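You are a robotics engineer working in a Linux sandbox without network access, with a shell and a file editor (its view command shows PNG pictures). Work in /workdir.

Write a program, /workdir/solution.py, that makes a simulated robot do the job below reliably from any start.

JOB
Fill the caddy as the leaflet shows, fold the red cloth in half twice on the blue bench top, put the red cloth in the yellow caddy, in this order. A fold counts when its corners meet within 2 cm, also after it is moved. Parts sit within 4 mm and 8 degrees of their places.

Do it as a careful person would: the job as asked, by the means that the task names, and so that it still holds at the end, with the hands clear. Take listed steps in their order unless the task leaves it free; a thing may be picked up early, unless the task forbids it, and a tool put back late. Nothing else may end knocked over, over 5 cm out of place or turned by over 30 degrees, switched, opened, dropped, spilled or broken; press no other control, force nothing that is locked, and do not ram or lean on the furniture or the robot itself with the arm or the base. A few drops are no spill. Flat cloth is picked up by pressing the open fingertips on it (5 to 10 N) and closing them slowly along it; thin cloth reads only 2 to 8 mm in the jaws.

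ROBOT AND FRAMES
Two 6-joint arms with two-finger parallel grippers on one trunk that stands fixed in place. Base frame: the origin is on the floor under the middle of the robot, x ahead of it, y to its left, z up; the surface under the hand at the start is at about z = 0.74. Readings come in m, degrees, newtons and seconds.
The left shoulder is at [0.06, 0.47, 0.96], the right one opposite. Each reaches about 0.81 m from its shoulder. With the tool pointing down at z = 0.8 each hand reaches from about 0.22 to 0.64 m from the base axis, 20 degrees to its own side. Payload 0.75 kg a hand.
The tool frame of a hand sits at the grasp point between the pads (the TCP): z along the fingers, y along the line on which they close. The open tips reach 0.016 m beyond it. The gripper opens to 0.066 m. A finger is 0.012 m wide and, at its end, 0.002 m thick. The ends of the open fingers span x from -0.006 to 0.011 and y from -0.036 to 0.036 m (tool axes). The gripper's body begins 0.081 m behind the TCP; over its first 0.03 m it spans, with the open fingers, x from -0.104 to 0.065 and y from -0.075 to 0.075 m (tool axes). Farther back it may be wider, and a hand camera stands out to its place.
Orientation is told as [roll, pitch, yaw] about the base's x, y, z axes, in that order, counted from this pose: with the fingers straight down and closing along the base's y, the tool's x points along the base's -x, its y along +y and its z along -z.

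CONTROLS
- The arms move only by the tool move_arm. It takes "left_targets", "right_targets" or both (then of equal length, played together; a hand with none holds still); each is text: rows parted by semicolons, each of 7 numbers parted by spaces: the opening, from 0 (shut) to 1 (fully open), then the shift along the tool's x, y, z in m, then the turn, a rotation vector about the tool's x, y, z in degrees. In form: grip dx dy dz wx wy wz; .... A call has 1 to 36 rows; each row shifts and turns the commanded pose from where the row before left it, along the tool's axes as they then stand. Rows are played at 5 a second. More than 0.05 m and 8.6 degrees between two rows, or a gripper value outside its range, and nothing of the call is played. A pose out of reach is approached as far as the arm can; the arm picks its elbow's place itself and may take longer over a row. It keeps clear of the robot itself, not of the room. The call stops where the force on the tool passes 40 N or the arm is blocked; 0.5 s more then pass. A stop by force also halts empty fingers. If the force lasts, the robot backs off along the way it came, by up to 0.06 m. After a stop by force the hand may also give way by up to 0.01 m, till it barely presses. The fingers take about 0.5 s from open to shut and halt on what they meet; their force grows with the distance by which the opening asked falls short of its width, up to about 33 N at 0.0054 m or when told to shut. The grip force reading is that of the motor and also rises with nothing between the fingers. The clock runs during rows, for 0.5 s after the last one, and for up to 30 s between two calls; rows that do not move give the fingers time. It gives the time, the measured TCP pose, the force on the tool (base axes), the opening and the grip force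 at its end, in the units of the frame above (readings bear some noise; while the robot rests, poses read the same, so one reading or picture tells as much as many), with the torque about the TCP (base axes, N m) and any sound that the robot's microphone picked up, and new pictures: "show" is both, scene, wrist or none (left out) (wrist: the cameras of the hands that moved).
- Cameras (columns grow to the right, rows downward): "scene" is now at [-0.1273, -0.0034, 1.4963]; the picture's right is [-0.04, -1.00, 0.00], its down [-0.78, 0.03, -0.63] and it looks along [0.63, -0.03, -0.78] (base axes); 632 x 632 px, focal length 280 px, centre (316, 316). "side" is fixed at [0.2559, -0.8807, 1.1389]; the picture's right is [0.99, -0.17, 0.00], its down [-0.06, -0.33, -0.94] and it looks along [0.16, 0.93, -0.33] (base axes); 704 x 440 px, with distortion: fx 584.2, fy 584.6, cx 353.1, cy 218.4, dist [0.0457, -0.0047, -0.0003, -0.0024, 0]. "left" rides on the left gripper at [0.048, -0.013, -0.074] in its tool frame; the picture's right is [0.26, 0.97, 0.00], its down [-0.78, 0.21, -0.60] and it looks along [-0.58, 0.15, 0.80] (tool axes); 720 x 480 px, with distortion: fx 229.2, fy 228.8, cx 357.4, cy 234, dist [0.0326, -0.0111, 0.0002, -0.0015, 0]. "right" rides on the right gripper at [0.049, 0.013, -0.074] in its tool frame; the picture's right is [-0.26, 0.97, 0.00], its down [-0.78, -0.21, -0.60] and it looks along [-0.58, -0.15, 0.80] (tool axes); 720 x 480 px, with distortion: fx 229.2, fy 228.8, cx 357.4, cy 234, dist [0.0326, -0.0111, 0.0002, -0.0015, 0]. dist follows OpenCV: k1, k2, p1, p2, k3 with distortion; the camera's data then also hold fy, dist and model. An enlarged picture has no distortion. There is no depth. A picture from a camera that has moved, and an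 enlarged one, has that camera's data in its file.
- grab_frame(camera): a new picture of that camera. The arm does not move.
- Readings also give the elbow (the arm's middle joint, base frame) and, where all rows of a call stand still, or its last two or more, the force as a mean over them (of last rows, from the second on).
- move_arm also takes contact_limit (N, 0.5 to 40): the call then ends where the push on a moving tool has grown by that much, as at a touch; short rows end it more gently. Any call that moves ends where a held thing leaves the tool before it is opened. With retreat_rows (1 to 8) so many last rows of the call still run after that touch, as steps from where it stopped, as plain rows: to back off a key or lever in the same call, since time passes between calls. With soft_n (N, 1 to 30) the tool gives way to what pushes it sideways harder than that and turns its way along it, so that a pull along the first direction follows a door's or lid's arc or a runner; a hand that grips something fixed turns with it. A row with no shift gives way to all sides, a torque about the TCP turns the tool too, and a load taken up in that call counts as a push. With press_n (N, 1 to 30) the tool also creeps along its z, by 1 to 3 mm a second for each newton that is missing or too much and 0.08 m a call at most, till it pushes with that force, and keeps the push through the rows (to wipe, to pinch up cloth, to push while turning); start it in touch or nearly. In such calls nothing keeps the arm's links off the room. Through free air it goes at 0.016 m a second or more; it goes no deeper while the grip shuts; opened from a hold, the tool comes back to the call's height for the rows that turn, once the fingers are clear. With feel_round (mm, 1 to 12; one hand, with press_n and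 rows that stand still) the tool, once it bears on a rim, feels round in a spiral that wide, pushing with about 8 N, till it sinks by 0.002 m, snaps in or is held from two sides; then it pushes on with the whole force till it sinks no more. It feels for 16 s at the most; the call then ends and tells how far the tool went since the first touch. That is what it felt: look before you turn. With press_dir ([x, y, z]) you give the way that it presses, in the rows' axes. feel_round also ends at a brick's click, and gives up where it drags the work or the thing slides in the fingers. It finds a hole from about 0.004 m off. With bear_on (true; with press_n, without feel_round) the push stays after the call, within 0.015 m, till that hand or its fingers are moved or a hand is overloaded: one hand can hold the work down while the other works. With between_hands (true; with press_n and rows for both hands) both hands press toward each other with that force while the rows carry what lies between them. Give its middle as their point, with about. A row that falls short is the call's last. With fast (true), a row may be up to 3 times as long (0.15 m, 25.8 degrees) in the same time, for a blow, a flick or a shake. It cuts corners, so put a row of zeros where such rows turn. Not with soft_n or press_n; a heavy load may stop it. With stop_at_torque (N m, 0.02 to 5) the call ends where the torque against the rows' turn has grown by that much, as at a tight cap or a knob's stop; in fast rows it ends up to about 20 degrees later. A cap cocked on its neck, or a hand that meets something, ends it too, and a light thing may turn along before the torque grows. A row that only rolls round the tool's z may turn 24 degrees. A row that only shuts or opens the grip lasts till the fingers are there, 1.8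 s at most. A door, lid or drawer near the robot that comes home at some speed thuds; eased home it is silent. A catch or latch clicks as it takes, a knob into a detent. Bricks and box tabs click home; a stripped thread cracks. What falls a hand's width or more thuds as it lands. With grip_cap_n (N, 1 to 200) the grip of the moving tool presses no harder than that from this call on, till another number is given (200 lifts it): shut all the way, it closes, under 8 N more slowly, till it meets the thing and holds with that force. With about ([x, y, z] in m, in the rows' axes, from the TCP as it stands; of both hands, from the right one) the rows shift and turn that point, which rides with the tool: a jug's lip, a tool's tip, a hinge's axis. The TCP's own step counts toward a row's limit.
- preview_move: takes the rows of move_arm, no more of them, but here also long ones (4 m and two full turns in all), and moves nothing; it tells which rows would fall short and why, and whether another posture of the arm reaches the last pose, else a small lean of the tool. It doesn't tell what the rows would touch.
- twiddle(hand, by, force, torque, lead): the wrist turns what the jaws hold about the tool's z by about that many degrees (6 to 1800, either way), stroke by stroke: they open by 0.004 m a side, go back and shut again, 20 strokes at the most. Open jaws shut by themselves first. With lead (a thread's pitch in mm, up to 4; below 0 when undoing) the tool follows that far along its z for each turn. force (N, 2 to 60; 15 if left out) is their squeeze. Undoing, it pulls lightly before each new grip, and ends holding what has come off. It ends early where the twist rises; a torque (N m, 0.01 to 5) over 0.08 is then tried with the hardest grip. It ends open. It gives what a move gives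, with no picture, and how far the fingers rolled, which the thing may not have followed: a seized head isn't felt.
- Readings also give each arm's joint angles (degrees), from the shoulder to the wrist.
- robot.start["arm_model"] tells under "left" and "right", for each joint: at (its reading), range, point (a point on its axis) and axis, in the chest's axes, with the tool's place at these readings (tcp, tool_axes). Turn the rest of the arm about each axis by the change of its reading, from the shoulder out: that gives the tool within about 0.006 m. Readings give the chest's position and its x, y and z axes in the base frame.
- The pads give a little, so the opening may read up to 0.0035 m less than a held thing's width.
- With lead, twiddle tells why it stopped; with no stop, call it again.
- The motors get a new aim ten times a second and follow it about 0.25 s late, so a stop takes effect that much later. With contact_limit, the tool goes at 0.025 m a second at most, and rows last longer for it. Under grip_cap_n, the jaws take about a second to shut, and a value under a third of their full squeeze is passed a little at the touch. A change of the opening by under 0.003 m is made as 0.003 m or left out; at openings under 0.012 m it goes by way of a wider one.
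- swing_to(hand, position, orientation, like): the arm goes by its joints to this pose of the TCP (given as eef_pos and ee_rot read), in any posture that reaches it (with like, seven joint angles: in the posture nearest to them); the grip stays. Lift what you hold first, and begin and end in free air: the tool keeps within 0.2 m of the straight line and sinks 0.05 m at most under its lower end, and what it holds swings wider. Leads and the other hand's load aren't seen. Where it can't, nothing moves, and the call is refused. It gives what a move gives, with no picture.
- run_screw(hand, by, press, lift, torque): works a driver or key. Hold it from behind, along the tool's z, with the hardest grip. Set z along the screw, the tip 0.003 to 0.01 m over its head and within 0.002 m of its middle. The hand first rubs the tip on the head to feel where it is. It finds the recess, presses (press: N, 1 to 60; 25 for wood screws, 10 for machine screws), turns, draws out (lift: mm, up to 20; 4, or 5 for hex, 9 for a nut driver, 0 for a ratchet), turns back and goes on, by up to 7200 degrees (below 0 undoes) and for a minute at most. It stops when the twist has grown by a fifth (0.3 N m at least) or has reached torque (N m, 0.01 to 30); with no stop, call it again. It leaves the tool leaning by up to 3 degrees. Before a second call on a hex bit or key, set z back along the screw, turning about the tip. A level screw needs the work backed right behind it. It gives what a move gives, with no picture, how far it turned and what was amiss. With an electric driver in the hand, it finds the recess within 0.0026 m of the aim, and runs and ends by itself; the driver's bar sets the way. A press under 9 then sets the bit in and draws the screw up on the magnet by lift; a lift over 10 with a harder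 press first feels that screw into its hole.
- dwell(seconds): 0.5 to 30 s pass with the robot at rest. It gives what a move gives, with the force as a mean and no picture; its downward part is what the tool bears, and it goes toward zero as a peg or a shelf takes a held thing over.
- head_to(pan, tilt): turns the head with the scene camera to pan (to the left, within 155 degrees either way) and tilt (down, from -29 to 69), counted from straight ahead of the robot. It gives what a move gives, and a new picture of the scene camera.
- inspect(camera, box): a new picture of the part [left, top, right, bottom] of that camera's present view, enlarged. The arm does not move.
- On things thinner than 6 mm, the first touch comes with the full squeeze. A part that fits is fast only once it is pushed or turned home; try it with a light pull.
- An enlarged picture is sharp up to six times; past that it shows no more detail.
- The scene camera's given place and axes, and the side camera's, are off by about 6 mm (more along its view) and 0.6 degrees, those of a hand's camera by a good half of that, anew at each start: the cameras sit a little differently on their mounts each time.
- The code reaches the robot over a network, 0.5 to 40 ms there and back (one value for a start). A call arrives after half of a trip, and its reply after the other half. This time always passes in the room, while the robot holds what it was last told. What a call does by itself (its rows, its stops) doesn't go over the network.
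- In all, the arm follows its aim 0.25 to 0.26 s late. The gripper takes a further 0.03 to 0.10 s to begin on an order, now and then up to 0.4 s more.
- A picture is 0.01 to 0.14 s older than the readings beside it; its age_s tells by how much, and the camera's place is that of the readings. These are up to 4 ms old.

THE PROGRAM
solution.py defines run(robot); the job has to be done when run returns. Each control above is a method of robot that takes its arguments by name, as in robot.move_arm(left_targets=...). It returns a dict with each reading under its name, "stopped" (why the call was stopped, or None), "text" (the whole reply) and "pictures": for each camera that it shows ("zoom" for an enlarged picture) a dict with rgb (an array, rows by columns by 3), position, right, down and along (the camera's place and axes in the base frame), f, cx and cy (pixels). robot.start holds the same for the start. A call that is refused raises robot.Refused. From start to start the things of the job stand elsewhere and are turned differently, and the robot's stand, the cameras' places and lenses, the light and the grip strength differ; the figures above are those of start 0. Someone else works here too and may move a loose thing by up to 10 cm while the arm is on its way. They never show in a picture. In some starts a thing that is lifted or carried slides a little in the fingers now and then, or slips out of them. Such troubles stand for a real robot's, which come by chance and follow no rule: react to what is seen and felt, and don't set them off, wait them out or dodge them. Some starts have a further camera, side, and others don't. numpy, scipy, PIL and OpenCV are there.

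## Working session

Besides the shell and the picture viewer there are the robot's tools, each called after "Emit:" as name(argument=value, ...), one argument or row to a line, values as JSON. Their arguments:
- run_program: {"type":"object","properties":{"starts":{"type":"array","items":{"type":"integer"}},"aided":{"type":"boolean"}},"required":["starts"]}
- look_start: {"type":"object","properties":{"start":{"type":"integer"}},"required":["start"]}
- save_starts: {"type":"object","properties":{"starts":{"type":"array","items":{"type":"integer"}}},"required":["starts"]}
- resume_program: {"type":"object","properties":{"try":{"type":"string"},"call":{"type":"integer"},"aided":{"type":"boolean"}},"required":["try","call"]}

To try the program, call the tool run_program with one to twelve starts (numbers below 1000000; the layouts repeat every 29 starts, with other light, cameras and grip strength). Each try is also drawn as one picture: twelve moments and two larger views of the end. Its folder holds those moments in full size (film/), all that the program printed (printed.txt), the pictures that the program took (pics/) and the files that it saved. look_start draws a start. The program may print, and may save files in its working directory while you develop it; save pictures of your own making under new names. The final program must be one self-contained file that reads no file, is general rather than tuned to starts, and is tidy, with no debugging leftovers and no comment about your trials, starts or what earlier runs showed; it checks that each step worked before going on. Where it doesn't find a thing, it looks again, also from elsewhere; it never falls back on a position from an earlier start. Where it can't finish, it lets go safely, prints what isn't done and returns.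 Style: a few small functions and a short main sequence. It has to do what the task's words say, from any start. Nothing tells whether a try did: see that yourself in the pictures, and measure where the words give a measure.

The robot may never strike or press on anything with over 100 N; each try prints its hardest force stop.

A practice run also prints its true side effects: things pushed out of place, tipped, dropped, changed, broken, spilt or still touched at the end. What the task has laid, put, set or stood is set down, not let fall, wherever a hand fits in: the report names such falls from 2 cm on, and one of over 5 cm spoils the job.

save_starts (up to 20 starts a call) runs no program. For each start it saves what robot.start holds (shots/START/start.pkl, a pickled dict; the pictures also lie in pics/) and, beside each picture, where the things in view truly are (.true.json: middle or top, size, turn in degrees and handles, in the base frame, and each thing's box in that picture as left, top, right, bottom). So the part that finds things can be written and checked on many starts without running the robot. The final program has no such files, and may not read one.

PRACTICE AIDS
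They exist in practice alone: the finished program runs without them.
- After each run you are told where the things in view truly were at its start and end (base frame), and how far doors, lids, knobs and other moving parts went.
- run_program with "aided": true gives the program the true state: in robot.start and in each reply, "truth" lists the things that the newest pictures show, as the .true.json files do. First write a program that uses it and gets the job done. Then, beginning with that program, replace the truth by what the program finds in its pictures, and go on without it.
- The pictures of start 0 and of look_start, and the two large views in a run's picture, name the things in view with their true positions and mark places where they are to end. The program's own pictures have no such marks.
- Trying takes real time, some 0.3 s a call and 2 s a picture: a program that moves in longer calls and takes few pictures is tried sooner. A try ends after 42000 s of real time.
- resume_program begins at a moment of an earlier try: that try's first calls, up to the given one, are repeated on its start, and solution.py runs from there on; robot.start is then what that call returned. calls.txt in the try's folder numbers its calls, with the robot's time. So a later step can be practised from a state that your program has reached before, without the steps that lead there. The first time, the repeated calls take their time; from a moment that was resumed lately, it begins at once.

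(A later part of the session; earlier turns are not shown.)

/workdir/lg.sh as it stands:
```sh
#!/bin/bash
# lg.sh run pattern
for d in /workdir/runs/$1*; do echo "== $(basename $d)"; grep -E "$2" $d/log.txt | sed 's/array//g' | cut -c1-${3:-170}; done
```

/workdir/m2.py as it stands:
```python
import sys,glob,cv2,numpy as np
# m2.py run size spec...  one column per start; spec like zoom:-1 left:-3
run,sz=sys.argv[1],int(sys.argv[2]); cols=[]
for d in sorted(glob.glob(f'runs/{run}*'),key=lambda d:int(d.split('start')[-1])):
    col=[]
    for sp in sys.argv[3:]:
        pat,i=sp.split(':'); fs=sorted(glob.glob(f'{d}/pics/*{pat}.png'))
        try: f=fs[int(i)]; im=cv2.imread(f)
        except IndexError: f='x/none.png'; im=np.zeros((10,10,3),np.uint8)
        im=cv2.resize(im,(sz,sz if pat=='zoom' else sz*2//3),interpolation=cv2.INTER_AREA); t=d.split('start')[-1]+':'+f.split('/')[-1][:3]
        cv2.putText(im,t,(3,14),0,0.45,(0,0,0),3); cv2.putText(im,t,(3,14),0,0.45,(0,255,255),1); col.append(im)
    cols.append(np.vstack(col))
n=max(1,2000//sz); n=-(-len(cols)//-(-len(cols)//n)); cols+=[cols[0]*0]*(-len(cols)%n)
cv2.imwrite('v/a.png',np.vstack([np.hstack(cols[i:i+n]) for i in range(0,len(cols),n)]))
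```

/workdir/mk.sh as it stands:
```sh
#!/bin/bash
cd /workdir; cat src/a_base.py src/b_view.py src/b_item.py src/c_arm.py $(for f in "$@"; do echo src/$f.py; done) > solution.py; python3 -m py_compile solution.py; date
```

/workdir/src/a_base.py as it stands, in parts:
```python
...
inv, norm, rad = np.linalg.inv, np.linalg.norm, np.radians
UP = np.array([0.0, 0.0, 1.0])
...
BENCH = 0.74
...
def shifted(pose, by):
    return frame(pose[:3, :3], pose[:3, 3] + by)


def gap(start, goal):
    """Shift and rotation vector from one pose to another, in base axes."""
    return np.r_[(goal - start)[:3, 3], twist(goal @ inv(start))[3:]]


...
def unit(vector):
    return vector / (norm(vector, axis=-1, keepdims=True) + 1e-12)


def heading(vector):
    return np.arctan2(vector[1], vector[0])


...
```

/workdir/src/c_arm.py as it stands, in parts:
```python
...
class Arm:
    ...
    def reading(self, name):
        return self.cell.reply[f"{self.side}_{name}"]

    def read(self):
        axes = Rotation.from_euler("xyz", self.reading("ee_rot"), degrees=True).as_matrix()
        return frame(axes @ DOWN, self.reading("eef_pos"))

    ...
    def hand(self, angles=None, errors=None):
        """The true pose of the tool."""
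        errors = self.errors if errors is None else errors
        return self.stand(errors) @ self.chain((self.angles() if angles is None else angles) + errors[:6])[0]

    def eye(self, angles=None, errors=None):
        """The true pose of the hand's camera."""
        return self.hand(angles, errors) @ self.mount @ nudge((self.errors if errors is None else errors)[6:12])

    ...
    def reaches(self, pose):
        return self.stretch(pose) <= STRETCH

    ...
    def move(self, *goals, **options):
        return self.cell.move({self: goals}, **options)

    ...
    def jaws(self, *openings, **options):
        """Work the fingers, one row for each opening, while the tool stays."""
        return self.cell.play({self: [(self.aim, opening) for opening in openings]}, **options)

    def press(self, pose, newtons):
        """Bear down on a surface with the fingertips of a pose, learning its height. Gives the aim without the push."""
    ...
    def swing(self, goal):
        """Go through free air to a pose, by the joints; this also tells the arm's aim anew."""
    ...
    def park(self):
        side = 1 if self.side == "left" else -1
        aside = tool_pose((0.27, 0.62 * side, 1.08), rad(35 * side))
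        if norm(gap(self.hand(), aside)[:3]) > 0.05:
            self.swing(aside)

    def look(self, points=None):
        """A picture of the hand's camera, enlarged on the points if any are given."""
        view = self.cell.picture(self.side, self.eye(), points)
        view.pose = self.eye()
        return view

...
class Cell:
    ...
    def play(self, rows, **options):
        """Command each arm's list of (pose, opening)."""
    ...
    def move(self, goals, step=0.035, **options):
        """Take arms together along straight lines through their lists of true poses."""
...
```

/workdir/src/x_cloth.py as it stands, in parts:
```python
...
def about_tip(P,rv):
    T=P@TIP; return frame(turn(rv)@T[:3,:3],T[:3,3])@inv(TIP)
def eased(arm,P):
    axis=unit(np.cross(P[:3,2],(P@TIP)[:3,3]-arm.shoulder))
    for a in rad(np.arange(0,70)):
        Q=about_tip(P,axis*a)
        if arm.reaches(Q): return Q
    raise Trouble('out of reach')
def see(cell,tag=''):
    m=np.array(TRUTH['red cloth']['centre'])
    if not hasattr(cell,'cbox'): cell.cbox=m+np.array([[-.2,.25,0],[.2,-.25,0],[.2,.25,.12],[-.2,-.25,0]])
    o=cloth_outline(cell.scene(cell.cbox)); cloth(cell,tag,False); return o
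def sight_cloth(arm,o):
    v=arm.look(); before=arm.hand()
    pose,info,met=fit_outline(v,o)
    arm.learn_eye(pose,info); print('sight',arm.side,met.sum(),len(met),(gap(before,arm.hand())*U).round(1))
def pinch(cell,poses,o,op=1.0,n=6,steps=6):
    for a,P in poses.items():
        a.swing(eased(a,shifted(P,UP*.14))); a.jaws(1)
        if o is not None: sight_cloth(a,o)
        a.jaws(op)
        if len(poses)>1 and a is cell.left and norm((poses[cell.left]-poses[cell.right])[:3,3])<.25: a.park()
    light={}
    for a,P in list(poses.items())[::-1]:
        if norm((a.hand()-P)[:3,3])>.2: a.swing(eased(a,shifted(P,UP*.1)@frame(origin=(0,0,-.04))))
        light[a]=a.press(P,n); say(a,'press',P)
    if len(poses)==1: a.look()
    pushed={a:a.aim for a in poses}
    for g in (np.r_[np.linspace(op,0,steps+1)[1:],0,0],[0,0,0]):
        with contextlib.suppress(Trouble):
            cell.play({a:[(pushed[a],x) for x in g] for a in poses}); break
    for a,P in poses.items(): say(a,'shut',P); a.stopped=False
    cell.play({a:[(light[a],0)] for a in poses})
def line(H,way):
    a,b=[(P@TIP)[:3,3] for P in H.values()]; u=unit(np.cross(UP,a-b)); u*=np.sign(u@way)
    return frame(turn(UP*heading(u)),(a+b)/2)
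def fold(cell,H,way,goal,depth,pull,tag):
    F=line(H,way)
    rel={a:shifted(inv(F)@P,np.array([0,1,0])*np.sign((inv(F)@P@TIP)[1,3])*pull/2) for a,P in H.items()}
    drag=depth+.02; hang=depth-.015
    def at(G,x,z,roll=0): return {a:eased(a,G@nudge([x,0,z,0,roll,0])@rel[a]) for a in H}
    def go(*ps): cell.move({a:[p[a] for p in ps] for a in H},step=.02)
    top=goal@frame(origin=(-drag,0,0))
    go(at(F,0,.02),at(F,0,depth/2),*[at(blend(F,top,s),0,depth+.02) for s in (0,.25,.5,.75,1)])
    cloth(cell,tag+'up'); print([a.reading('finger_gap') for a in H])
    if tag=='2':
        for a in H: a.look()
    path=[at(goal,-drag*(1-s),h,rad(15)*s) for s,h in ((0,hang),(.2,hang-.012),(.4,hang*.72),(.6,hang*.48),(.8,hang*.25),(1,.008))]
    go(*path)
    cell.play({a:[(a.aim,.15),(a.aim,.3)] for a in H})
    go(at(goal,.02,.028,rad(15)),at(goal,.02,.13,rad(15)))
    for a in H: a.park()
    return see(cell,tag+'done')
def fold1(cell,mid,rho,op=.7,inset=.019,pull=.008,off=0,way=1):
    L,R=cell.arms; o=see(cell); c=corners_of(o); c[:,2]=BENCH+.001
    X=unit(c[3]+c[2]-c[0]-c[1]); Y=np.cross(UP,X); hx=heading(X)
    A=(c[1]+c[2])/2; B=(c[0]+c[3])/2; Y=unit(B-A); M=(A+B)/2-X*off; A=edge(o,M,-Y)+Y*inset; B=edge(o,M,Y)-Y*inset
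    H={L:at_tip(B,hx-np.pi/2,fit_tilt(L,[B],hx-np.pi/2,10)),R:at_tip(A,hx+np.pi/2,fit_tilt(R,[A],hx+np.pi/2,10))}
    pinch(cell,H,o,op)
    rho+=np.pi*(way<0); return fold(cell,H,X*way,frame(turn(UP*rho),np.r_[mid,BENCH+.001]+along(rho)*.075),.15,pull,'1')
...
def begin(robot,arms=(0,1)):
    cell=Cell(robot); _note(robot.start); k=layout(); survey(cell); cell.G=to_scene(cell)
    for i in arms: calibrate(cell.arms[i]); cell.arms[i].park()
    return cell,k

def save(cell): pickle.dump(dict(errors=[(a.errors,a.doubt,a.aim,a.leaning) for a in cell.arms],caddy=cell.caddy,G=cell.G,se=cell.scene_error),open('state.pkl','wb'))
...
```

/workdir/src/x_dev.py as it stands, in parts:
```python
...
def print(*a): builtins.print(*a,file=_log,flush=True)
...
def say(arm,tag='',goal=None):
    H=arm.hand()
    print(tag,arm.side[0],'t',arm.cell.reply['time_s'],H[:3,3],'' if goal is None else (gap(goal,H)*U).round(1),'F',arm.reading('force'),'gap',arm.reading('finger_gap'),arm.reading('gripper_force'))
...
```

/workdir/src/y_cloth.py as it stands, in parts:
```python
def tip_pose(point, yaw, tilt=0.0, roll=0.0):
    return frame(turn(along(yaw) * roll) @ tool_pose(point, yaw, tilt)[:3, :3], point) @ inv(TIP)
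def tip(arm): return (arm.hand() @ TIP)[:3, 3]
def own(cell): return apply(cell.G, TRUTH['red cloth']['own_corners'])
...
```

Emit:
run_program(
  starts=[12,21,16,22,23,28],
  aided=true,
)

```text
start 12: the program ran to its end; ended at 152 s after 130 calls; force stops 2, the hardest at 46 N; side effects: none; picture: runs/027_start12/film.png
truly, at the start (base frame, m): red capped bottle middle [0.269, -0.446, 0.782], turned -63.0 degrees; green capped bottle middle [0.274, -0.356, 0.782], turned -107.0 degrees; blue capped bottle middle [0.263, -0.554, 0.782], turned -49.0 degrees; purple capped bottle middle [0.42, -0.227, 0.782], turned 9.0 degrees; small spirit bottle middle [0.35, -0.222, 0.785], turned 122.0 degrees; thermometer case middle [0.643, -0.229, 0.807], turned -94.0 degrees; black labelling marker middle [0.646, -0.181, 0.807], turned -94.0 degrees; red cloth middle [0.415, 0.072, 0.741], its own corners [[0.259, 0.269, 0.741], [0.263, -0.113, 0.742], [0.562, -0.119, 0.741], [0.558, 0.263, 0.741]], 100% lying open; blue bench top top [0.56, -0.095, 0.74], turned -90.0 degrees; yellow caddy top [0.467, -0.477, 0.745], turned 75.0 degrees; yellow caddy middle [0.474, -0.45, 0.757], turned 75.0 degrees; leaflet middle [0.682, 0.089, 0.873], turned -89.0 degrees; pen stand middle [0.645, -0.205, 0.755], turned -94.0 degrees
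truly, at the end (base frame, m): red capped bottle middle [0.269, -0.446, 0.782], turned -63.0 degrees; green capped bottle middle [0.274, -0.356, 0.782], turned -107.0 degrees; blue capped bottle middle [0.263, -0.554, 0.782], turned -49.0 degrees; purple capped bottle middle [0.42, -0.227, 0.782], turned 9.0 degrees; small spirit bottle middle [0.35, -0.222, 0.785], turned 122.0 degrees; thermometer case middle [0.643, -0.229, 0.807], turned -94.0 degrees; black labelling marker middle [0.646, -0.181, 0.807], turned -94.0 degrees; red cloth middle [0.404, 0.144, 0.749], its own corners [[0.437, 0.266, 0.741], [0.511, 0.115, 0.742], [0.45, 0.235, 0.777], [0.463, 0.233, 0.741]], 31% lying open; blue bench top top [0.56, -0.095, 0.74], turned -90.0 degrees; yellow caddy top [0.467, -0.477, 0.745], turned 75.0 degrees; yellow caddy middle [0.474, -0.45, 0.757], turned 75.0 degrees

start 21: the program ran to its end; ended at 70 s after 57 calls; force stops 0; side effects: none; picture: runs/027_start21/film.png
truly, at the start (base frame, m): red capped bottle middle [0.276, -0.443, 0.782], turned 178.0 degrees; green capped bottle middle [0.284, -0.244, 0.782], turned 101.0 degrees; blue capped bottle middle [0.326, -0.587, 0.782], turned 141.0 degrees; purple capped bottle middle [0.334, -0.172, 0.782], turned 89.0 degrees; small spirit bottle middle [0.439, -0.173, 0.785], turned -179.0 degrees; thermometer case middle [0.614, -0.236, 0.807], turned -87.0 degrees; black labelling marker middle [0.612, -0.188, 0.807], turned -87.0 degrees; red cloth middle [0.377, 0.079, 0.741], its own corners [[0.209, 0.266, 0.741], [0.237, -0.115, 0.742], [0.536, -0.102, 0.741], [0.508, 0.278, 0.741]], 100% lying open; blue bench top top [0.56, -0.045, 0.74], turned -90.0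 degrees; yellow caddy top [0.447, -0.434, 0.745], turned 91.0 degrees; yellow caddy middle [0.447, -0.406, 0.757], turned 91.0 degrees; pen stand middle [0.613, -0.212, 0.755], turned -87.0 degrees
truly, at the end (base frame, m): red capped bottle middle [0.276, -0.443, 0.782], turned 178.0 degrees; green capped bottle middle [0.284, -0.244, 0.782], turned 101.0 degrees; blue capped bottle middle [0.326, -0.587, 0.782], turned 141.0 degrees; purple capped bottle middle [0.334, -0.172, 0.782], turned 89.0 degrees; small spirit bottle middle [0.46, -0.227, 0.753], turned -163.0 degrees; thermometer case middle [0.614, -0.236, 0.807], turned -87.0 degrees; black labelling marker middle [0.612, -0.188, 0.807], turned -87.0 degrees; red cloth middle [0.448, -0.34, 0.766], its own corners [[0.5, -0.149, 0.741], [0.423, -0.481, 0.746], [0.433, -0.5, 0.746], [0.519, -0.173, 0.741]], 38% lying open; blue bench top top [0.56, -0.045, 0.74], turned -90.0 degrees; yellow caddy top [0.447, -0.434, 0.745], turned 91.0 degrees; yellow caddy middle [0.447, -0.406, 0.757], turned 91.0 degrees

start 16: the program ran to its end; ended at 141 s after 115 calls; force stops 2, the hardest at 42 N; side effects: none; picture: runs/027_start16/film.png
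truly, at the start (base frame, m): red capped bottle middle [0.245, -0.377, 0.782], turned -179.0 degrees; green capped bottle middle [0.29, -0.186, 0.782], turned -55.0 degrees; blue capped bottle middle [0.268, -0.467, 0.782], turned 67.0 degrees; purple capped bottle middle [0.285, -0.256, 0.782], turned -70.0 degrees; small spirit bottle middle [0.296, -0.33, 0.785], turned 51.0 degrees; thermometer case middle [0.594, -0.124, 0.807], turned -88.0 degrees; black labelling marker middle [0.593, -0.076, 0.807], turned -88.0 degrees; red cloth middle [0.383, 0.118, 0.741], its own corners [[0.239, 0.324, 0.741], [0.221, -0.058, 0.742], [0.518, -0.081, 0.741], [0.537, 0.3, 0.741]], 100% lying open; blue bench top top [0.56, 0.005, 0.74], turned -90.0 degrees; yellow caddy top [0.521, -0.32, 0.745], turned -121.0 degrees; yellow caddy middle [0.507, -0.344, 0.757], turned -121.0 degrees; pen stand middle [0.593, -0.1, 0.755], turned -88.0 degrees; leaflet middle [0.765, 0.106, 0.873], turned -94.0 degrees
truly, at the end (base frame, m): red capped bottle middle [0.245, -0.377, 0.782], turned -179.0 degrees; green capped bottle middle [0.29, -0.186, 0.782], turned -55.0 degrees; blue capped bottle middle [0.268, -0.467, 0.782], turned 67.0 degrees; purple capped bottle middle [0.285, -0.256, 0.782], turned -70.0 degrees; small spirit bottle middle [0.296, -0.33, 0.785], turned 51.0 degrees; thermometer case middle [0.594, -0.124, 0.807], turned -88.0 degrees; black labelling marker middle [0.593, -0.076, 0.807], turned -88.0 degrees; red cloth middle [0.384, 0.127, 0.747], its own corners [[0.454, 0.225, 0.741], [0.366, 0.098, 0.752], [0.458, 0.203, 0.745], [0.457, 0.212, 0.743]], 27% lying open; blue bench top top [0.56, 0.005, 0.74], turned -90.0 degrees; yellow caddy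 top [0.521, -0.32, 0.745], turned -121.0 degrees

start 22: the program ran to its end; ended at 52 s after 42 calls; force stops 0; side effects: tap cloth is still touched; picture: runs/027_start22/film.png
truly, at the start (base frame, m): red capped bottle middle [0.297, -0.306, 0.782], turned -107.0 degrees; green capped bottle middle [0.274, -0.135, 0.782], turned -90.0 degrees; blue capped bottle middle [0.319, -0.209, 0.782], turned -173.0 degrees; purple capped bottle middle [0.34, -0.522, 0.782], turned 178.0 degrees; small spirit bottle middle [0.29, -0.4, 0.785], turned 161.0 degrees; thermometer case middle [0.663, -0.127, 0.807], turned -81.0 degrees; black labelling marker middle [0.655, -0.08, 0.807], turned -81.0 degrees; red cloth middle [0.388, 0.114, 0.741], its own corners [[0.209, 0.29, 0.741], [0.261, -0.089, 0.742], [0.558, -0.057, 0.741], [0.506, 0.321, 0.741]], 100% lying open; blue bench top top [0.56, 0.005, 0.74], turned -90.0 degrees; yellow caddy top [0.554, -0.321, 0.745], turned 172.0 degrees; yellow caddy middle [0.526, -0.317, 0.757], turned 172.0 degrees; pen stand middle [0.659, -0.104, 0.755], turned -81.0 degrees; leaflet middle [0.727, 0.201, 0.873], turned -99.0 degrees
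truly, at the end (base frame, m): red capped bottle middle [0.297, -0.306, 0.782], turned -107.0 degrees; green capped bottle middle [0.274, -0.135, 0.782], turned -90.0 degrees; blue capped bottle middle [0.319, -0.209, 0.782], turned -173.0 degrees; purple capped bottle middle [0.34, -0.522, 0.782], turned 178.0 degrees; small spirit bottle middle [0.29, -0.4, 0.785], turned 161.0 degrees; thermometer case middle [0.663, -0.127, 0.807], turned -81.0 degrees; black labelling marker middle [0.655, -0.08, 0.807], turned -81.0 degrees; red cloth middle [0.383, 0.134, 0.745], its own corners [[0.244, 0.322, 0.741], [0.259, -0.061, 0.742], [0.511, -0.044, 0.741], [0.482, 0.333, 0.741]], 89% lying open; blue bench top top [0.56, 0.005, 0.74], turned -90.0 degrees; yellow caddy top [0.554, -0.321, 0.745], turned 172.0 degrees; pen stand middle [0.659, -0.104, 0.755], turned -81.0 degrees; yellow caddy middle [0.526, -0.317, 0.757], turned 172.0 degrees; leaflet middle [0.727, 0.201, 0.873], turned -99.0 degrees

start 23: the program ran to its end; ended at 148 s after 130 calls; force stops 2, the hardest at 47 N; side effects: none; picture: runs/027_start23/film.png
truly, at the start (base frame, m): red capped bottle middle [0.268, -0.536, 0.782], turned 158.0 degrees; green capped bottle middle [0.476, -0.12, 0.782], turned 154.0 degrees; blue capped bottle middle [0.276, -0.342, 0.782], turned -62.0 degrees; purple capped bottle middle [0.237, -0.421, 0.782], turned -87.0 degrees; small spirit bottle middle [0.385, -0.136, 0.785], turned 146.0 degrees; thermometer case middle [0.615, -0.082, 0.807], turned -71.0 degrees; black labelling marker middle [0.599, -0.037, 0.807], turned -71.0 degrees; red cloth middle [0.385, 0.134, 0.741], its own corners [[0.227, 0.329,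 0.741], [0.236, -0.053, 0.742], [0.534, -0.055, 0.741], [0.526, 0.327, 0.741]], 100% lying open; blue bench top top [0.56, 0.005, 0.74], turned -90.0 degrees; yellow caddy top [0.453, -0.36, 0.745], turned 12.0 degrees; pen stand middle [0.607, -0.06, 0.755], turned -71.0 degrees; yellow caddy middle [0.48, -0.354, 0.757], turned 12.0 degrees; leaflet middle [0.773, 0.085, 0.873], turned -90.0 degrees
truly, at the end (base frame, m): red capped bottle middle [0.268, -0.536, 0.782], turned 158.0 degrees; green capped bottle middle [0.476, -0.12, 0.782], turned 154.0 degrees; blue capped bottle middle [0.276, -0.342, 0.782], turned -62.0 degrees; purple capped bottle middle [0.237, -0.421, 0.782], turned -87.0 degrees; small spirit bottle middle [0.385, -0.136, 0.785], turned 146.0 degrees; thermometer case middle [0.615, -0.082, 0.807], turned -71.0 degrees; black labelling marker middle [0.599, -0.037, 0.807], turned -71.0 degrees; red cloth middle [0.33, 0.125, 0.748], its own corners [[0.426, 0.238, 0.741], [0.298, 0.045, 0.758], [0.311, 0.123, 0.743], [0.43, 0.223, 0.742]], 31% lying open; blue bench top top [0.56, 0.005, 0.74], turned -90.0 degrees; yellow caddy top [0.453, -0.36, 0.745], turned 12.0 degrees

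start 28: the program ran to its end; ended at 131 s after 114 calls; force stops 1, the hardest at 46 N; side effects: none; picture: runs/027_start28/film.png
truly, at the start (base frame, m): red capped bottle middle [0.336, -0.406, 0.782], turned -97.0 degrees; green capped bottle middle [0.446, -0.541, 0.782], turned -136.0 degrees; blue capped bottle middle [0.352, -0.308, 0.782], turned -153.0 degrees; purple capped bottle middle [0.453, -0.121, 0.782], turned -34.0 degrees; small spirit bottle middle [0.337, -0.247, 0.785], turned 89.0 degrees; thermometer case middle [0.589, -0.17, 0.807], turned -99.0 degrees; black labelling marker middle [0.596, -0.122, 0.807], turned -99.0 degrees; red cloth middle [0.419, 0.154, 0.741], its own corners [[0.247, 0.337, 0.741], [0.284, -0.044, 0.742], [0.582, -0.024, 0.741], [0.545, 0.356, 0.741]], 100% lying open; blue bench top top [0.56, 0.005, 0.74], turned -90.0 degrees; yellow caddy top [0.593, -0.339, 0.745], turned -178.0 degrees; pen stand middle [0.593, -0.146, 0.755], turned -99.0 degrees; yellow caddy middle [0.565, -0.34, 0.757], turned -178.0 degrees; leaflet middle [0.758, 0.078, 0.873], turned -88.0 degrees
truly, at the end (base frame, m): red capped bottle middle [0.336, -0.406, 0.782], turned -97.0 degrees; green capped bottle middle [0.446, -0.541, 0.782], turned -136.0 degrees; blue capped bottle middle [0.352, -0.308, 0.782], turned -153.0 degrees; purple capped bottle middle [0.453, -0.121, 0.782], turned -34.0 degrees; small spirit bottle middle [0.337, -0.247, 0.785], turned 89.0 degrees; thermometer case middle [0.589, -0.17, 0.807], turned -99.0 degrees; black labelling marker middle [0.596, -0.122, 0.807], turned -99.0 degrees; red cloth middle [0.366, 0.171, 0.749], its own corners [[0.443, 0.269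, 0.741], [0.313, 0.129, 0.778], [0.438, 0.258, 0.748], [0.444, 0.26, 0.742]], 26% lying open; blue bench top top [0.56, 0.005, 0.74], turned -90.0 degrees; yellow caddy top [0.593, -0.339, 0.745], turned -178.0 degrees
```

```bash
cd /workdir; grep -vE '^(calib|TEXT)' runs/027_start28/log.txt | cut -c1-230; ./lg.sh 027 'STOP|Trouble|drift|liftL|1done' 200 | grep -v start28 | head -50; python3 m2.py 027 300 zoom:-3 zoom:-2 zoom:-1
```

```text
 cloth [[248, 324, 1], [282, -57, 2], [580, -39, 1], [546, 341, 1]] 0.743 1.0
sight left 120 170 [-1.4 -4.4 -1.8 -0.1  0.1 -0.1]
sight right 124 170 [-7.   0.3  0.8 -0.2  0.1  0.1]
press r t 41.6 [ 0.43  -0.035  0.757] [ 3.1 -0.7 -0.1 -0.2 -0.7 -0.2] F [3.8, 4.3, 11.7] gap 0.0459 0.1
press l t 46.2 [0.4   0.304 0.757] [ 2.4 -2.7  0.1  0.1 -0.5 -0.5] F [-3.8, 1.3, 12.3] gap 0.0461 0.2
shut l t 49.8 [0.4   0.303 0.757] [ 2.3 -3.7  0.2  0.  -0.5 -0.8] F [-1.3, -0.7, 11.5] gap 0.002 21.8
shut r t 49.8 [ 0.429 -0.035  0.757] [ 1.7 -0.5 -0.3 -0.5 -0.7  0.2] F [0.3, 1.4, 13.9] gap 0.0026 21.9
1up cloth [[500, 355, 42], [491, -25, 47], [494, -33, 48], [507, 344, 42]] 0.932 0.11
[0.002, 0.0026]
1done cloth [[436, 369, 1], [435, -14, 1], [436, -21, 2], [435, 359, 3]] 0.764 0.51
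sight left 60 132 [-0.3  1.   0.7  0.  -0.1  0.3]
press l t 76.2 [ 0.414 -0.008  0.76 ] [-0.2 -1.9 -0.2 -0.5  0.7  0.6] F [-2.5, 7.7, 18.0] gap 0.0388 0.0
STOP 80.5 stopped in row 1 (left hand): the held thing left the tool; the commanded pose is now the measured one
STOP 83.9 stopped in row 1 (left hand): the held thing left the tool; the commanded pose is now the measured one
drift [[3.6, 4.7, 3.7], [2.4, 5.7, 3.5], [-4.9, 7.8, 3.3], [-2.8, 8.8, 3.1], [-0.4, 9.9, 3.5], [-1.4, 10.8, 4.1]] 23
shut l t 86.9 [0.409 0.011 0.76 ]  F [-6.8, 10.5, 9.1] gap 0.0019 19.5
liftL cloth [[439, 368, 1], [432, -7, 1], [439, 33, 67], [438, 359, 3]] 0.812 0.49
gap 0.0017 corner-tip [[ 21. -53. -59.]
 [ 27. -13.   8.]]
press r t 101.3 [0.317 0.006 0.759] [-1.1  1.3 -0.8  0.   0.   0.6] F [6.5, 7.8, 16.1] gap 0.0398 0.2
STOP 103.6 stopped in row 1 (right hand): the force on the tool passed its limit at 46 N (the readings are from after the stop); the commanded pose is now the measured one
drift [[4.0, 5.5, 2.2], [2.2, 6.3, 2.2], [-0.4, 7.4, 2.0], [-2.3, 9.0, 2.1], [-2.4, 9.8, 1.2], [-0.7, 10.4, 0.7]] 26
shut r t 109.8 [0.315 0.025 0.757]  F [1.2, 1.8, 8.2] gap 0.0019 18.8
g 0.030579172998677403 0.03388709229824784
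top l t 113.8 [ 0.423 -0.006  0.92 ]  F [0.1, -0.4, -6.5] gap 0.0017 20.0
top r t 113.8 [ 0.316 -0.014  0.93 ]  F [5.1, 9.8, -2.6] gap 0.0019 18.2
top cloth [[443, 248, 1], [304, -39, 84], [448, -34, 170], [441, 239, 3]] 0.937 0.35
seen [-2.  2.  0.]
down l t 118.0 [0.409 0.219 0.801] [-7.4 -3.7  0.5 -0.8  0.3 -0.2] F [0.2, -1.8, 3.0] gap 0.0017 19.3
down r t 118.0 [0.315 0.195 0.78 ] [  1.1 -12.4   2.6  -1.7   0.5   0. ] F [-10.0, -22.9, 4.7] gap 0.0019 17.6
down cloth [[445, 246, 1], [308, 113, 36], [434, 195, 61], [445, 238, 2]] 0.803 0.26
laid l t 126.2 [0.415 0.234 0.763] [-1.   0.5 -1.2  0.1 -0.2 -0.2] F [2.3, -0.9, 4.1] gap 0.0017 19.4
laid cloth [[445, 246, 1], [310, 112, 37], [435, 228, 24], [446, 238, 2]] 0.791 0.26
2done cloth [[443, 255, 1], [312, 116, 38], [438, 244, 8], [444, 246, 2]] 0.784 0.26
2 rel [[0, 0, 0], [-131, -139, 37], [-5, -11, 7], [1, -9, 1]] SPREAD 195
== 027_start12
1done cloth [[445, 347, 1], [456, -36, 1], [455, -45, 2], [453, 334, 2]] 0.759 0.53
STOP 90.2 stopped in row 1 (left hand): the held thing left the tool; the commanded pose is now the measured one
STOP 92.5 stopped in row 1 (left hand): the held thing left the tool; the commanded pose is now the measured one
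STOP 95.6 stopped in row 1 (left hand): the held thing left the tool; the commanded pose is now the measured one
STOP 97.8 stopped in row 1 (left hand): the held thing left the tool; the commanded pose is now the measured one
drift [[1.8, 4.1, 5.3], [3.2, 4.9, 5.5], [1.3, 5.8, 5.5], [-1.8, 7.2, 5.1], [-1.2, 8.3, 5.8], [-2.6, 9.2, 5.9]] 26
liftL cloth [[449, 333, 1], [458, -31, 1], [427, 4, 70], [461, 314, 1]] 0.839 0.47
STOP 117.9 stopped in row 1 (right hand): the force on the tool passed its limit at 40 N (the readings are from after the stop); the commanded pose is now the measured one
STOP 123.5 stopped in row 1 (right hand): the force on the tool passed its limit at 46 N (the readings are from after the stop); the commanded pose is now the measured one
drift [[4.9, 5.3, 2.5], [5.5, 5.7, 2.3], [1.2, 6.4, 2.0], [-0.1, 7.5, 2.0], [-1.7, 8.6, 1.6], [-3.4, 9.7, 1.1]] 36
== 027_start16
1done cloth [[455, 348, 1], [453, -33, 1], [456, -43, 2], [459, 336, 2]] 0.759 0.53
STOP 90.3 stopped in row 1 (left hand): the held thing left the tool; the commanded pose is now the measured one
drift [[2.4, 3.8, 5.1], [2.8, 4.3, 5.3], [1.2, 5.3, 5.1], [-0.9, 6.3, 5.0], [-3.4, 7.8, 5.2], [-3.6, 9.0, 4.9]] 28
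liftL cloth [[458, 343, 1], [445, -26, 1], [432, -8, 58], [461, 331, 2]] 0.811 0.51
STOP 108.6 stopped in row 1 (right hand): the force on the tool passed its limit at 42 N (the readings are from after the stop); the commanded pose is now the measured one
STOP 110.1 stopped in row 1 (right hand): the force on the tool passed its limit at 42 N (the readings are from after the stop); the commanded pose is now the measured one
STOP 112.2 stopped in row 1 (right hand): the held thing left the tool; the commanded pose is now the measured one
STOP 113.2 stopped in row 1 (right hand): the held thing left the tool; the commanded pose is now the measured one
STOP 115.8 stopped in row 1 (right hand): the held thing left the tool; the commanded pose is now the measured one
drift [[4.4, 5.5, 2.3], [6.7, 5.5, 2.0], [1.2, 6.8, 1.9], [-2.5, 8.0, 1.6], [-4.8, 9.6, 1.0], [-5.1, 10.2, 1.2]] 30
== 027_start21
STOP 51.1 stopped in row 5 (left hand): the held thing left the tool; the commanded pose is now the measured one
1done cloth [[505, -152, 1], [429, -485, 6], [439, -504, 6], [524, -176, 1]] 0.798 0.38
== 027_start22
STOP 52.1 stopped in row 4 (right hand): the held thing left the tool; the commanded pose is now the measured one
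    raise Trouble(reply["stopped"])
<run_path>.Trouble: stopped in row 4 (right hand): the held thing left the tool; the commanded pose is now the measured one
== 027_start23
1done cloth [[449, 348, 1], [452, -35, 1], [453, -44, 2], [455, 335, 2]] 0.759 0.53
STOP 91.5 stopped in row 1 (left hand): the held thing left the tool; the commanded pose is now the measured one
STOP 96.5 stopped in row 1 (left hand): the held thing left the tool; the commanded pose is now the measured one
drift [[2.3, 3.7, 5.3], [2.4, 4.6, 5.2], [0.8, 5.7, 5.2], [-1.5, 6.7, 5.3], [-2.6, 8.1, 5.7], [-1.9, 8.9, 5.5]] 25
liftL cloth [[454, 344, 1], [442, -26, 1], [442, -36, 2], [459, 332, 2]] 0.759 0.53
STOP 114.9 stopped in row 1 (right hand): the force on the tool passed its limit at 40 N (the readings are from after the stop); the commanded pose is now the measured one
STOP 116.6 stopped in row 1 (right hand): the force on the tool passed its limit at 47 N (the readings are from after the stop); the commanded pose is now the measured one
STOP 119.9 stopped in row 1 (right hand): the held thing left the tool; the commanded pose is now the measured one
drift [[4.2, 5.5, 2.5], [3.9, 6.2, 2.4], [1.2, 6.8, 1.7], [-8.4, 9.0, 1.8], [-5.8, 10.3, 1.9], [-3.7, 11.4, 2.5]] 22
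1done cloth [[436, 369, 1], [435, -14, 1], [436, -21, 2], [435, 359, 3]] 0.764 0.51
STOP 80.5 stopped in row 1 (left hand): the held thing left the tool; the commanded pose is now the measured one
STOP 83.9 stopped in row 1 (left hand): the held thing left the tool; the commanded pose is now the measured one
drift [[3.6, 4.7, 3.7], [2.4, 5.7, 3.5], [-4.9, 7.8, 3.3], [-2.8, 8.8, 3.1], [-0.4, 9.9, 3.5], [-1.4, 10.8, 4.1]] 23
liftL cloth [[439, 368, 1], [432, -7, 1], [439, 33, 67], [438, 359, 3]] 0.812 0.49
STOP 103.6 stopped in row 1 (right hand): the force on the tool passed its limit at 46 N (the readings are from after the stop); the commanded pose is now the measured one
drift [[4.0, 5.5, 2.2], [2.2, 6.3, 2.2], [-0.4, 7.4, 2.0], [-2.3, 9.0, 2.1], [-2.4, 9.8, 1.2], [-0.7, 10.4, 0.7]] 26
```

View /workdir/v/a.png

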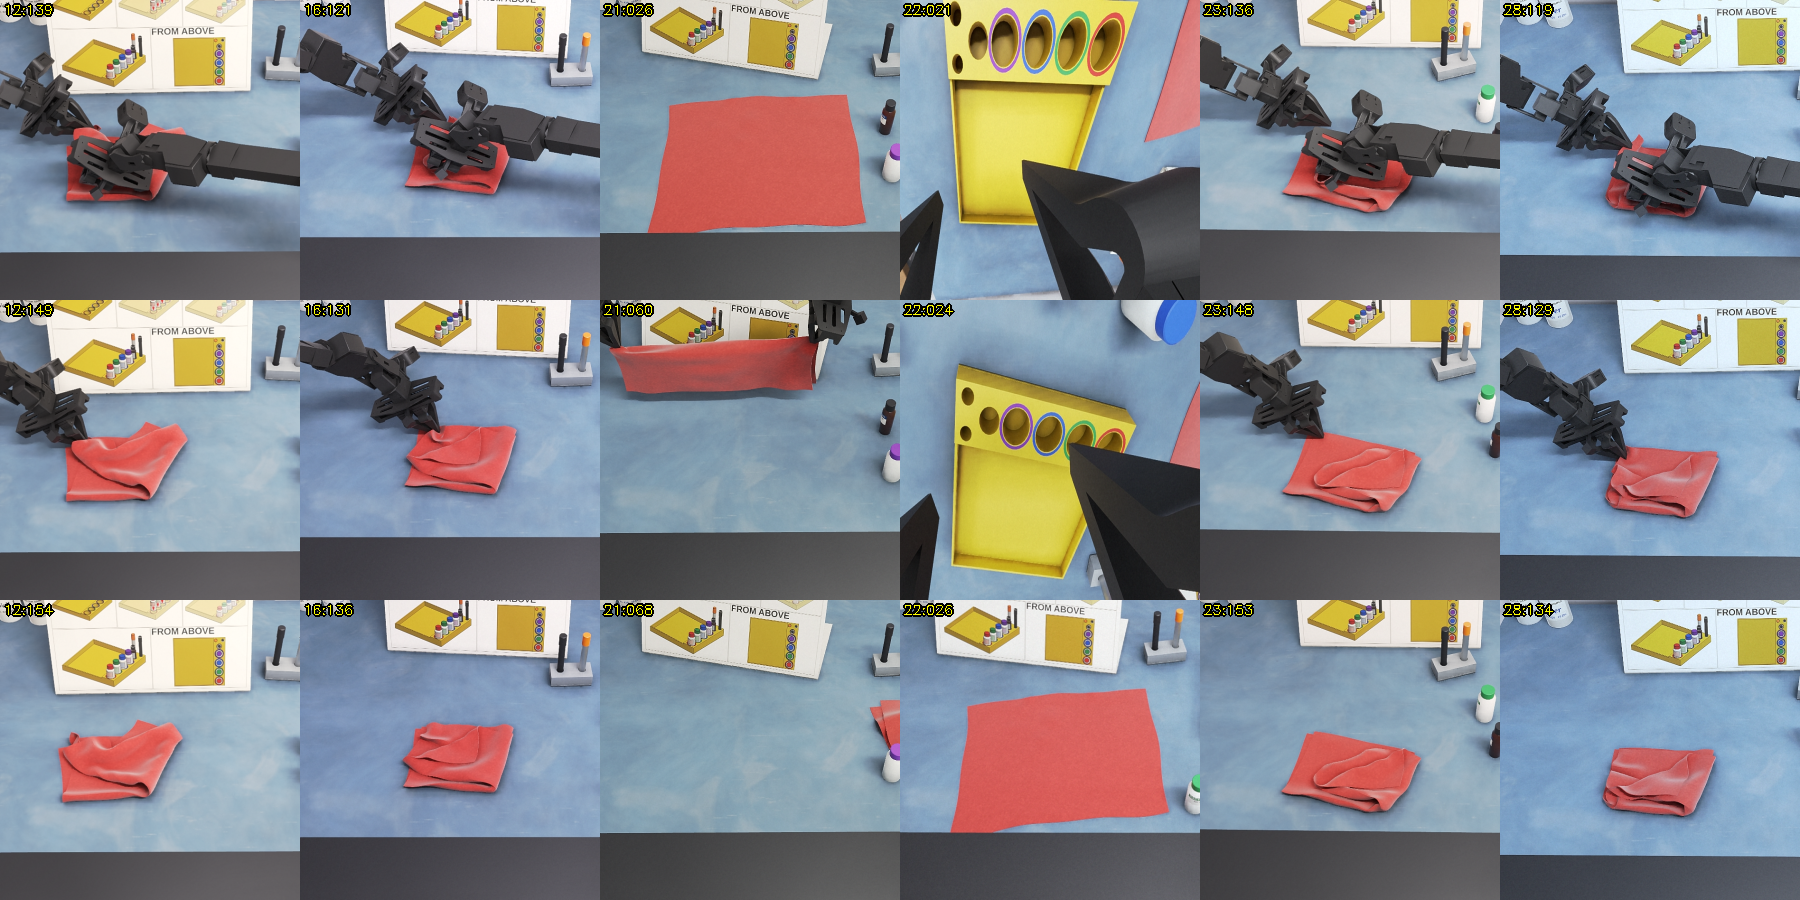

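```bash
cd /workdir; ls runs/027_start28/pics | grep png | tr '\n' ' '; cat > m3.py <<'EOF'
import sys,glob,cv2,numpy as np
# m3.py out cols width  run_start:cam:idx[:x0,y0,x1,y1] ...
cols,w=int(sys.argv[1]),int(sys.argv[2]); ims=[]
for sp in sys.argv[3:]:
    p=sp.split(':'); r,s=p[0].split('_'); fs=sorted(glob.glob(f'runs/{r}_start{s}/pics/*{p[1]}.png')); f=fs[int(p[2])]; im=cv2.imread(f)
    if len(p)>3: a,b,c,d=map(int,p[3].split(',')); im=im[b:d,a:c]
    im=cv2.resize(im,(w,w*2//3),interpolation=cv2.INTER_CUBIC); t=s+':'+f.split('/')[-1][:3]
    cv2.putText(im,t,(3,14),0,0.45,(0,0,0),3); cv2.putText(im,t,(3,14),0,0.45,(0,255,255),1); ims.append(im)
ims+=[ims[0]*0]*(-len(ims)%cols)
cv2.imwrite('v/a.png',np.vstack([np.hstack(ims[i:i+cols]) for i in range(0,len(ims),cols)]))
EOF
B=200,110,520,323; python3 m3.py 3 560 $(for s in 28 23 16; do for i in -6 -5 -4; do echo 027_$s:left:$i:$B; done; done)
```

```text
000_left.png 000_right.png 000_scene.png 000_side.png 003_scene.png 004_zoom.png 006_left.png 009_zoom.png 011_zoom.png 013_zoom.png 017_right.png 019_zoom.png 021_zoom.png 024_zoom.png 026_zoom.png 029_left.png 034_right.png 055_zoom.png 063_zoom.png 066_left.png 072_left.png 084_left.png 088_zoom.png 089_left.png 100_right.png 111_right.png 115_zoom.png 116_left.png 117_right.png 119_zoom.png 120_left.png 121_right.png 128_left.png 129_zoom.png 134_zoom.png 
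```

View /workdir/v/a.png

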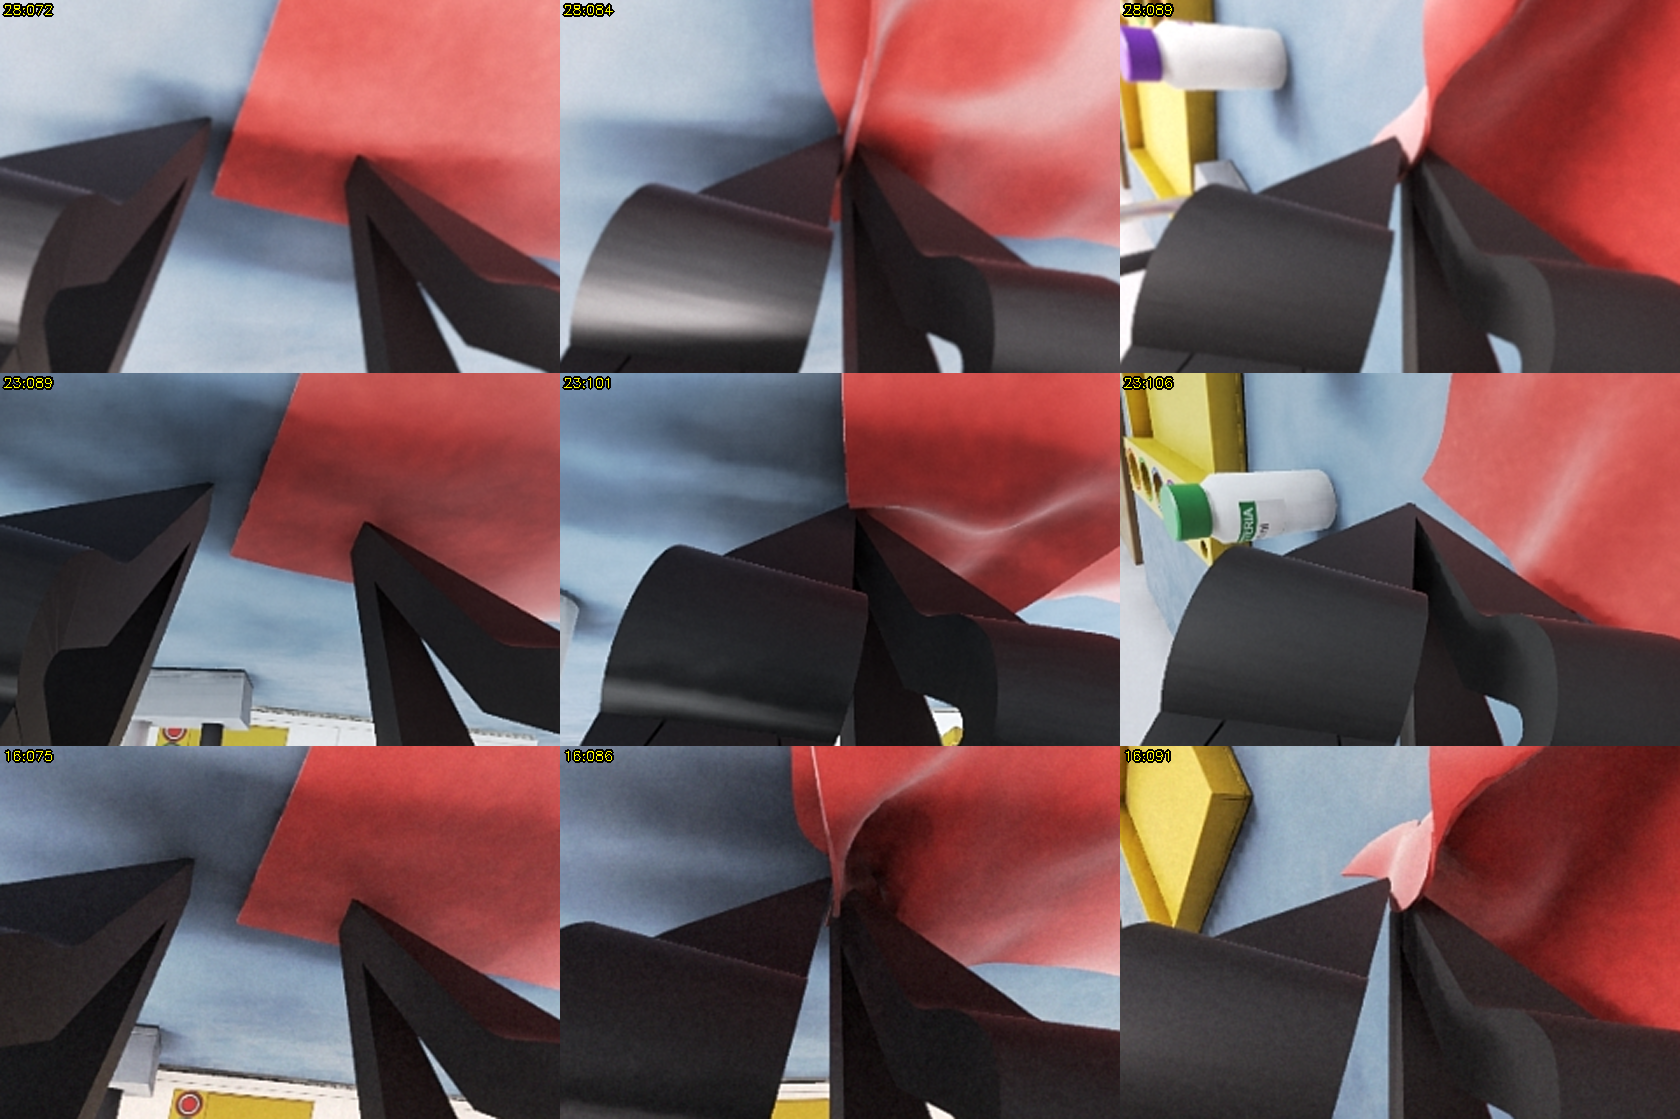

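```bash
cd /workdir; python3 - <<'EOF'
import re
s=open('src/x_cloth.py').read()
old=s[s.index("    pushed={a:a.aim for a in poses}\n"):s.index("    for a,P in poses.items(): say(a,'shut',P)")]
new="""    pushed={a:a.aim for a in poses}
    squeeze(cell,{a:[(pushed[a],x) for x in np.r_[np.linspace(op,0,steps+1)[1:],0,0]] for a in poses})
"""
s=s.replace(old,new)
s=s.replace("def line(H,way):",'''def squeeze(cell,rows):
    """play rows on, through stops for a thing that seems to leave the fingers"""
    import re
    for _ in range(8):
        try: return cell.play(rows)
        except Trouble as t:
            if 'left the tool' not in str(t): raise
            n=int(re.search(r'row (\\d+)',str(t))[1])
            for a in rows: a.stopped=False
            rows={a:r[min(n-1,len(r)-1):] for a,r in rows.items()}
def line(H,way):''')
s=s.replace("cell.play({a:[(light[a],0)] for a in poses})","squeeze(cell,{a:[(light[a],0)] for a in poses})")
s=s.replace("cell.play({a:[(a.aim,.15),(a.aim,.3)] for a in H})","cell.play({a:[(a.aim,.15),(a.aim,.3),(a.aim,.45)] for a in H})")
open('src/x_cloth.py','w').write(s)
EOF
cat > src/e19.py <<'EOF'
def trial(arm,pair,kind,o,op=.6,roll=3,n=8,more=0,d=.025,clear=.007,over=0):
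    cell=arm.cell; c=own(cell); X=np.array([1.,0,0]); Y=unit(c[0]+c[3]-c[1]-c[2]); Y[2]=0; X=np.cross(Y,UP)
    out=Y if 0 in pair else -Y; p=c[list(pair)]; C=X*(p@X).max()+out*(p@out).max()+UP*BENCH
    half=op*.033; r=rad(roll)
    if kind=='E':
        C=p.mean(0); C[2]=BENCH; b=unit(X+out); g=C-b*d; yaw=heading(b); sign=0; drift=0*X; r=0
    else:
        g=C-X*.024+out*(clear-half)+UP*(half+.002)*np.sin(r); yaw=heading(X); sign=np.sign(np.cross(UP,out)@X); drift=-out*(half+over)
    tilt=next(t for t in rad(np.arange(0,45,2)) if arm.reaches(tip_pose(g,yaw,t,sign*r)))
    P=tip_pose(g+UP*.008*np.sin(tilt),yaw,tilt,sign*r)
    if o is not None:
        arm.swing(eased(arm,shifted(P,UP*.14))); arm.jaws(1); sight_cloth(arm,o)
    arm.grip=op; arm.move(eased(arm,shifted(P,UP*.04)))
    light=arm.press(P,n); e=(gap(P,arm.hand())*U).round(1); aim=arm.aim; t0=tip(arm)
    def at(A,s): return shifted(about_tip(A,np.cross(UP,out)*rad(more)*s),drift*s)
    try: squeeze(cell,{arm:[(at(aim,s),op*(1-s)) for s in np.r_[np.linspace(0,1,9)[1:],1,1]]})
    except Trouble: arm.stopped=False
    H=arm.hand(); mv=(tip(arm)-t0)*1e3; rr=np.degrees(np.arcsin(-H[:3,2]@out)); arm.look()
    with contextlib.suppress(Trouble): squeeze(cell,{arm:[(at(light,1),0)]})
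    Q=at(P,1)
    with contextlib.suppress(Trouble): arm.move(eased(arm,shifted(Q,UP*.04-out*.005)),step=.02)
    arm.look(); z=(own(cell)[list(pair),2]-BENCH)*1e3
    print('TRIAL','L' if 0 in pair else 'R',kind,dict(op=op,roll=roll,n=n,more=more,over=over) if kind!='E' else (d,n),'ledge',(np.array([X,out])@(p[0]-p[1])*1e3).round(),'err',e[[0,1,3,4]],'moved',mv.round(),'roll',rr.round(1),'gap',arm.reading('finger_gap'),'z',z.round(),'OK' if z.min()>12 else 'FAIL')
    with contextlib.suppress(Trouble): arm.move(shifted(P,UP*.008-drift*.3),step=.02)
    arm.stopped=False; arm.jaws(.2,.4,.7); arm.move(eased(arm,shifted(P,UP*.02+out*.01)),eased(arm,shifted(P,UP*.07)),step=.02); arm.look()
@guarded
def run(robot):
    cell,k=begin(robot); L,R=cell.arms; X,Y=np.eye(3)[:2]
    o=fold1(cell,(.40,.15),0,way=-1,off=.002); save(cell)
    V=[('E',dict(op=1,n=5)),('S',dict(op=.6,roll=1.5,more=3)),('S',dict(op=1,roll=1.5,n=10,more=3)),('S',dict(op=.6,roll=3,more=2)),('E',dict(op=.8,n=5,d=.018))]
    i=[6,12,21,16,19,22,23,28,14,15].index(k)
    for pair in ((0,3),(1,2)):
        for j in range(3):
            kind,a=V[(i+j*2+pair[0])%5]; trial(L,pair,kind,o if j==0 else None,**a)
        L.park(); o=see(cell)
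EOF
./mk.sh x_dev x_cloth y_cloth e19
```

```text
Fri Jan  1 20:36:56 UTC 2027
```

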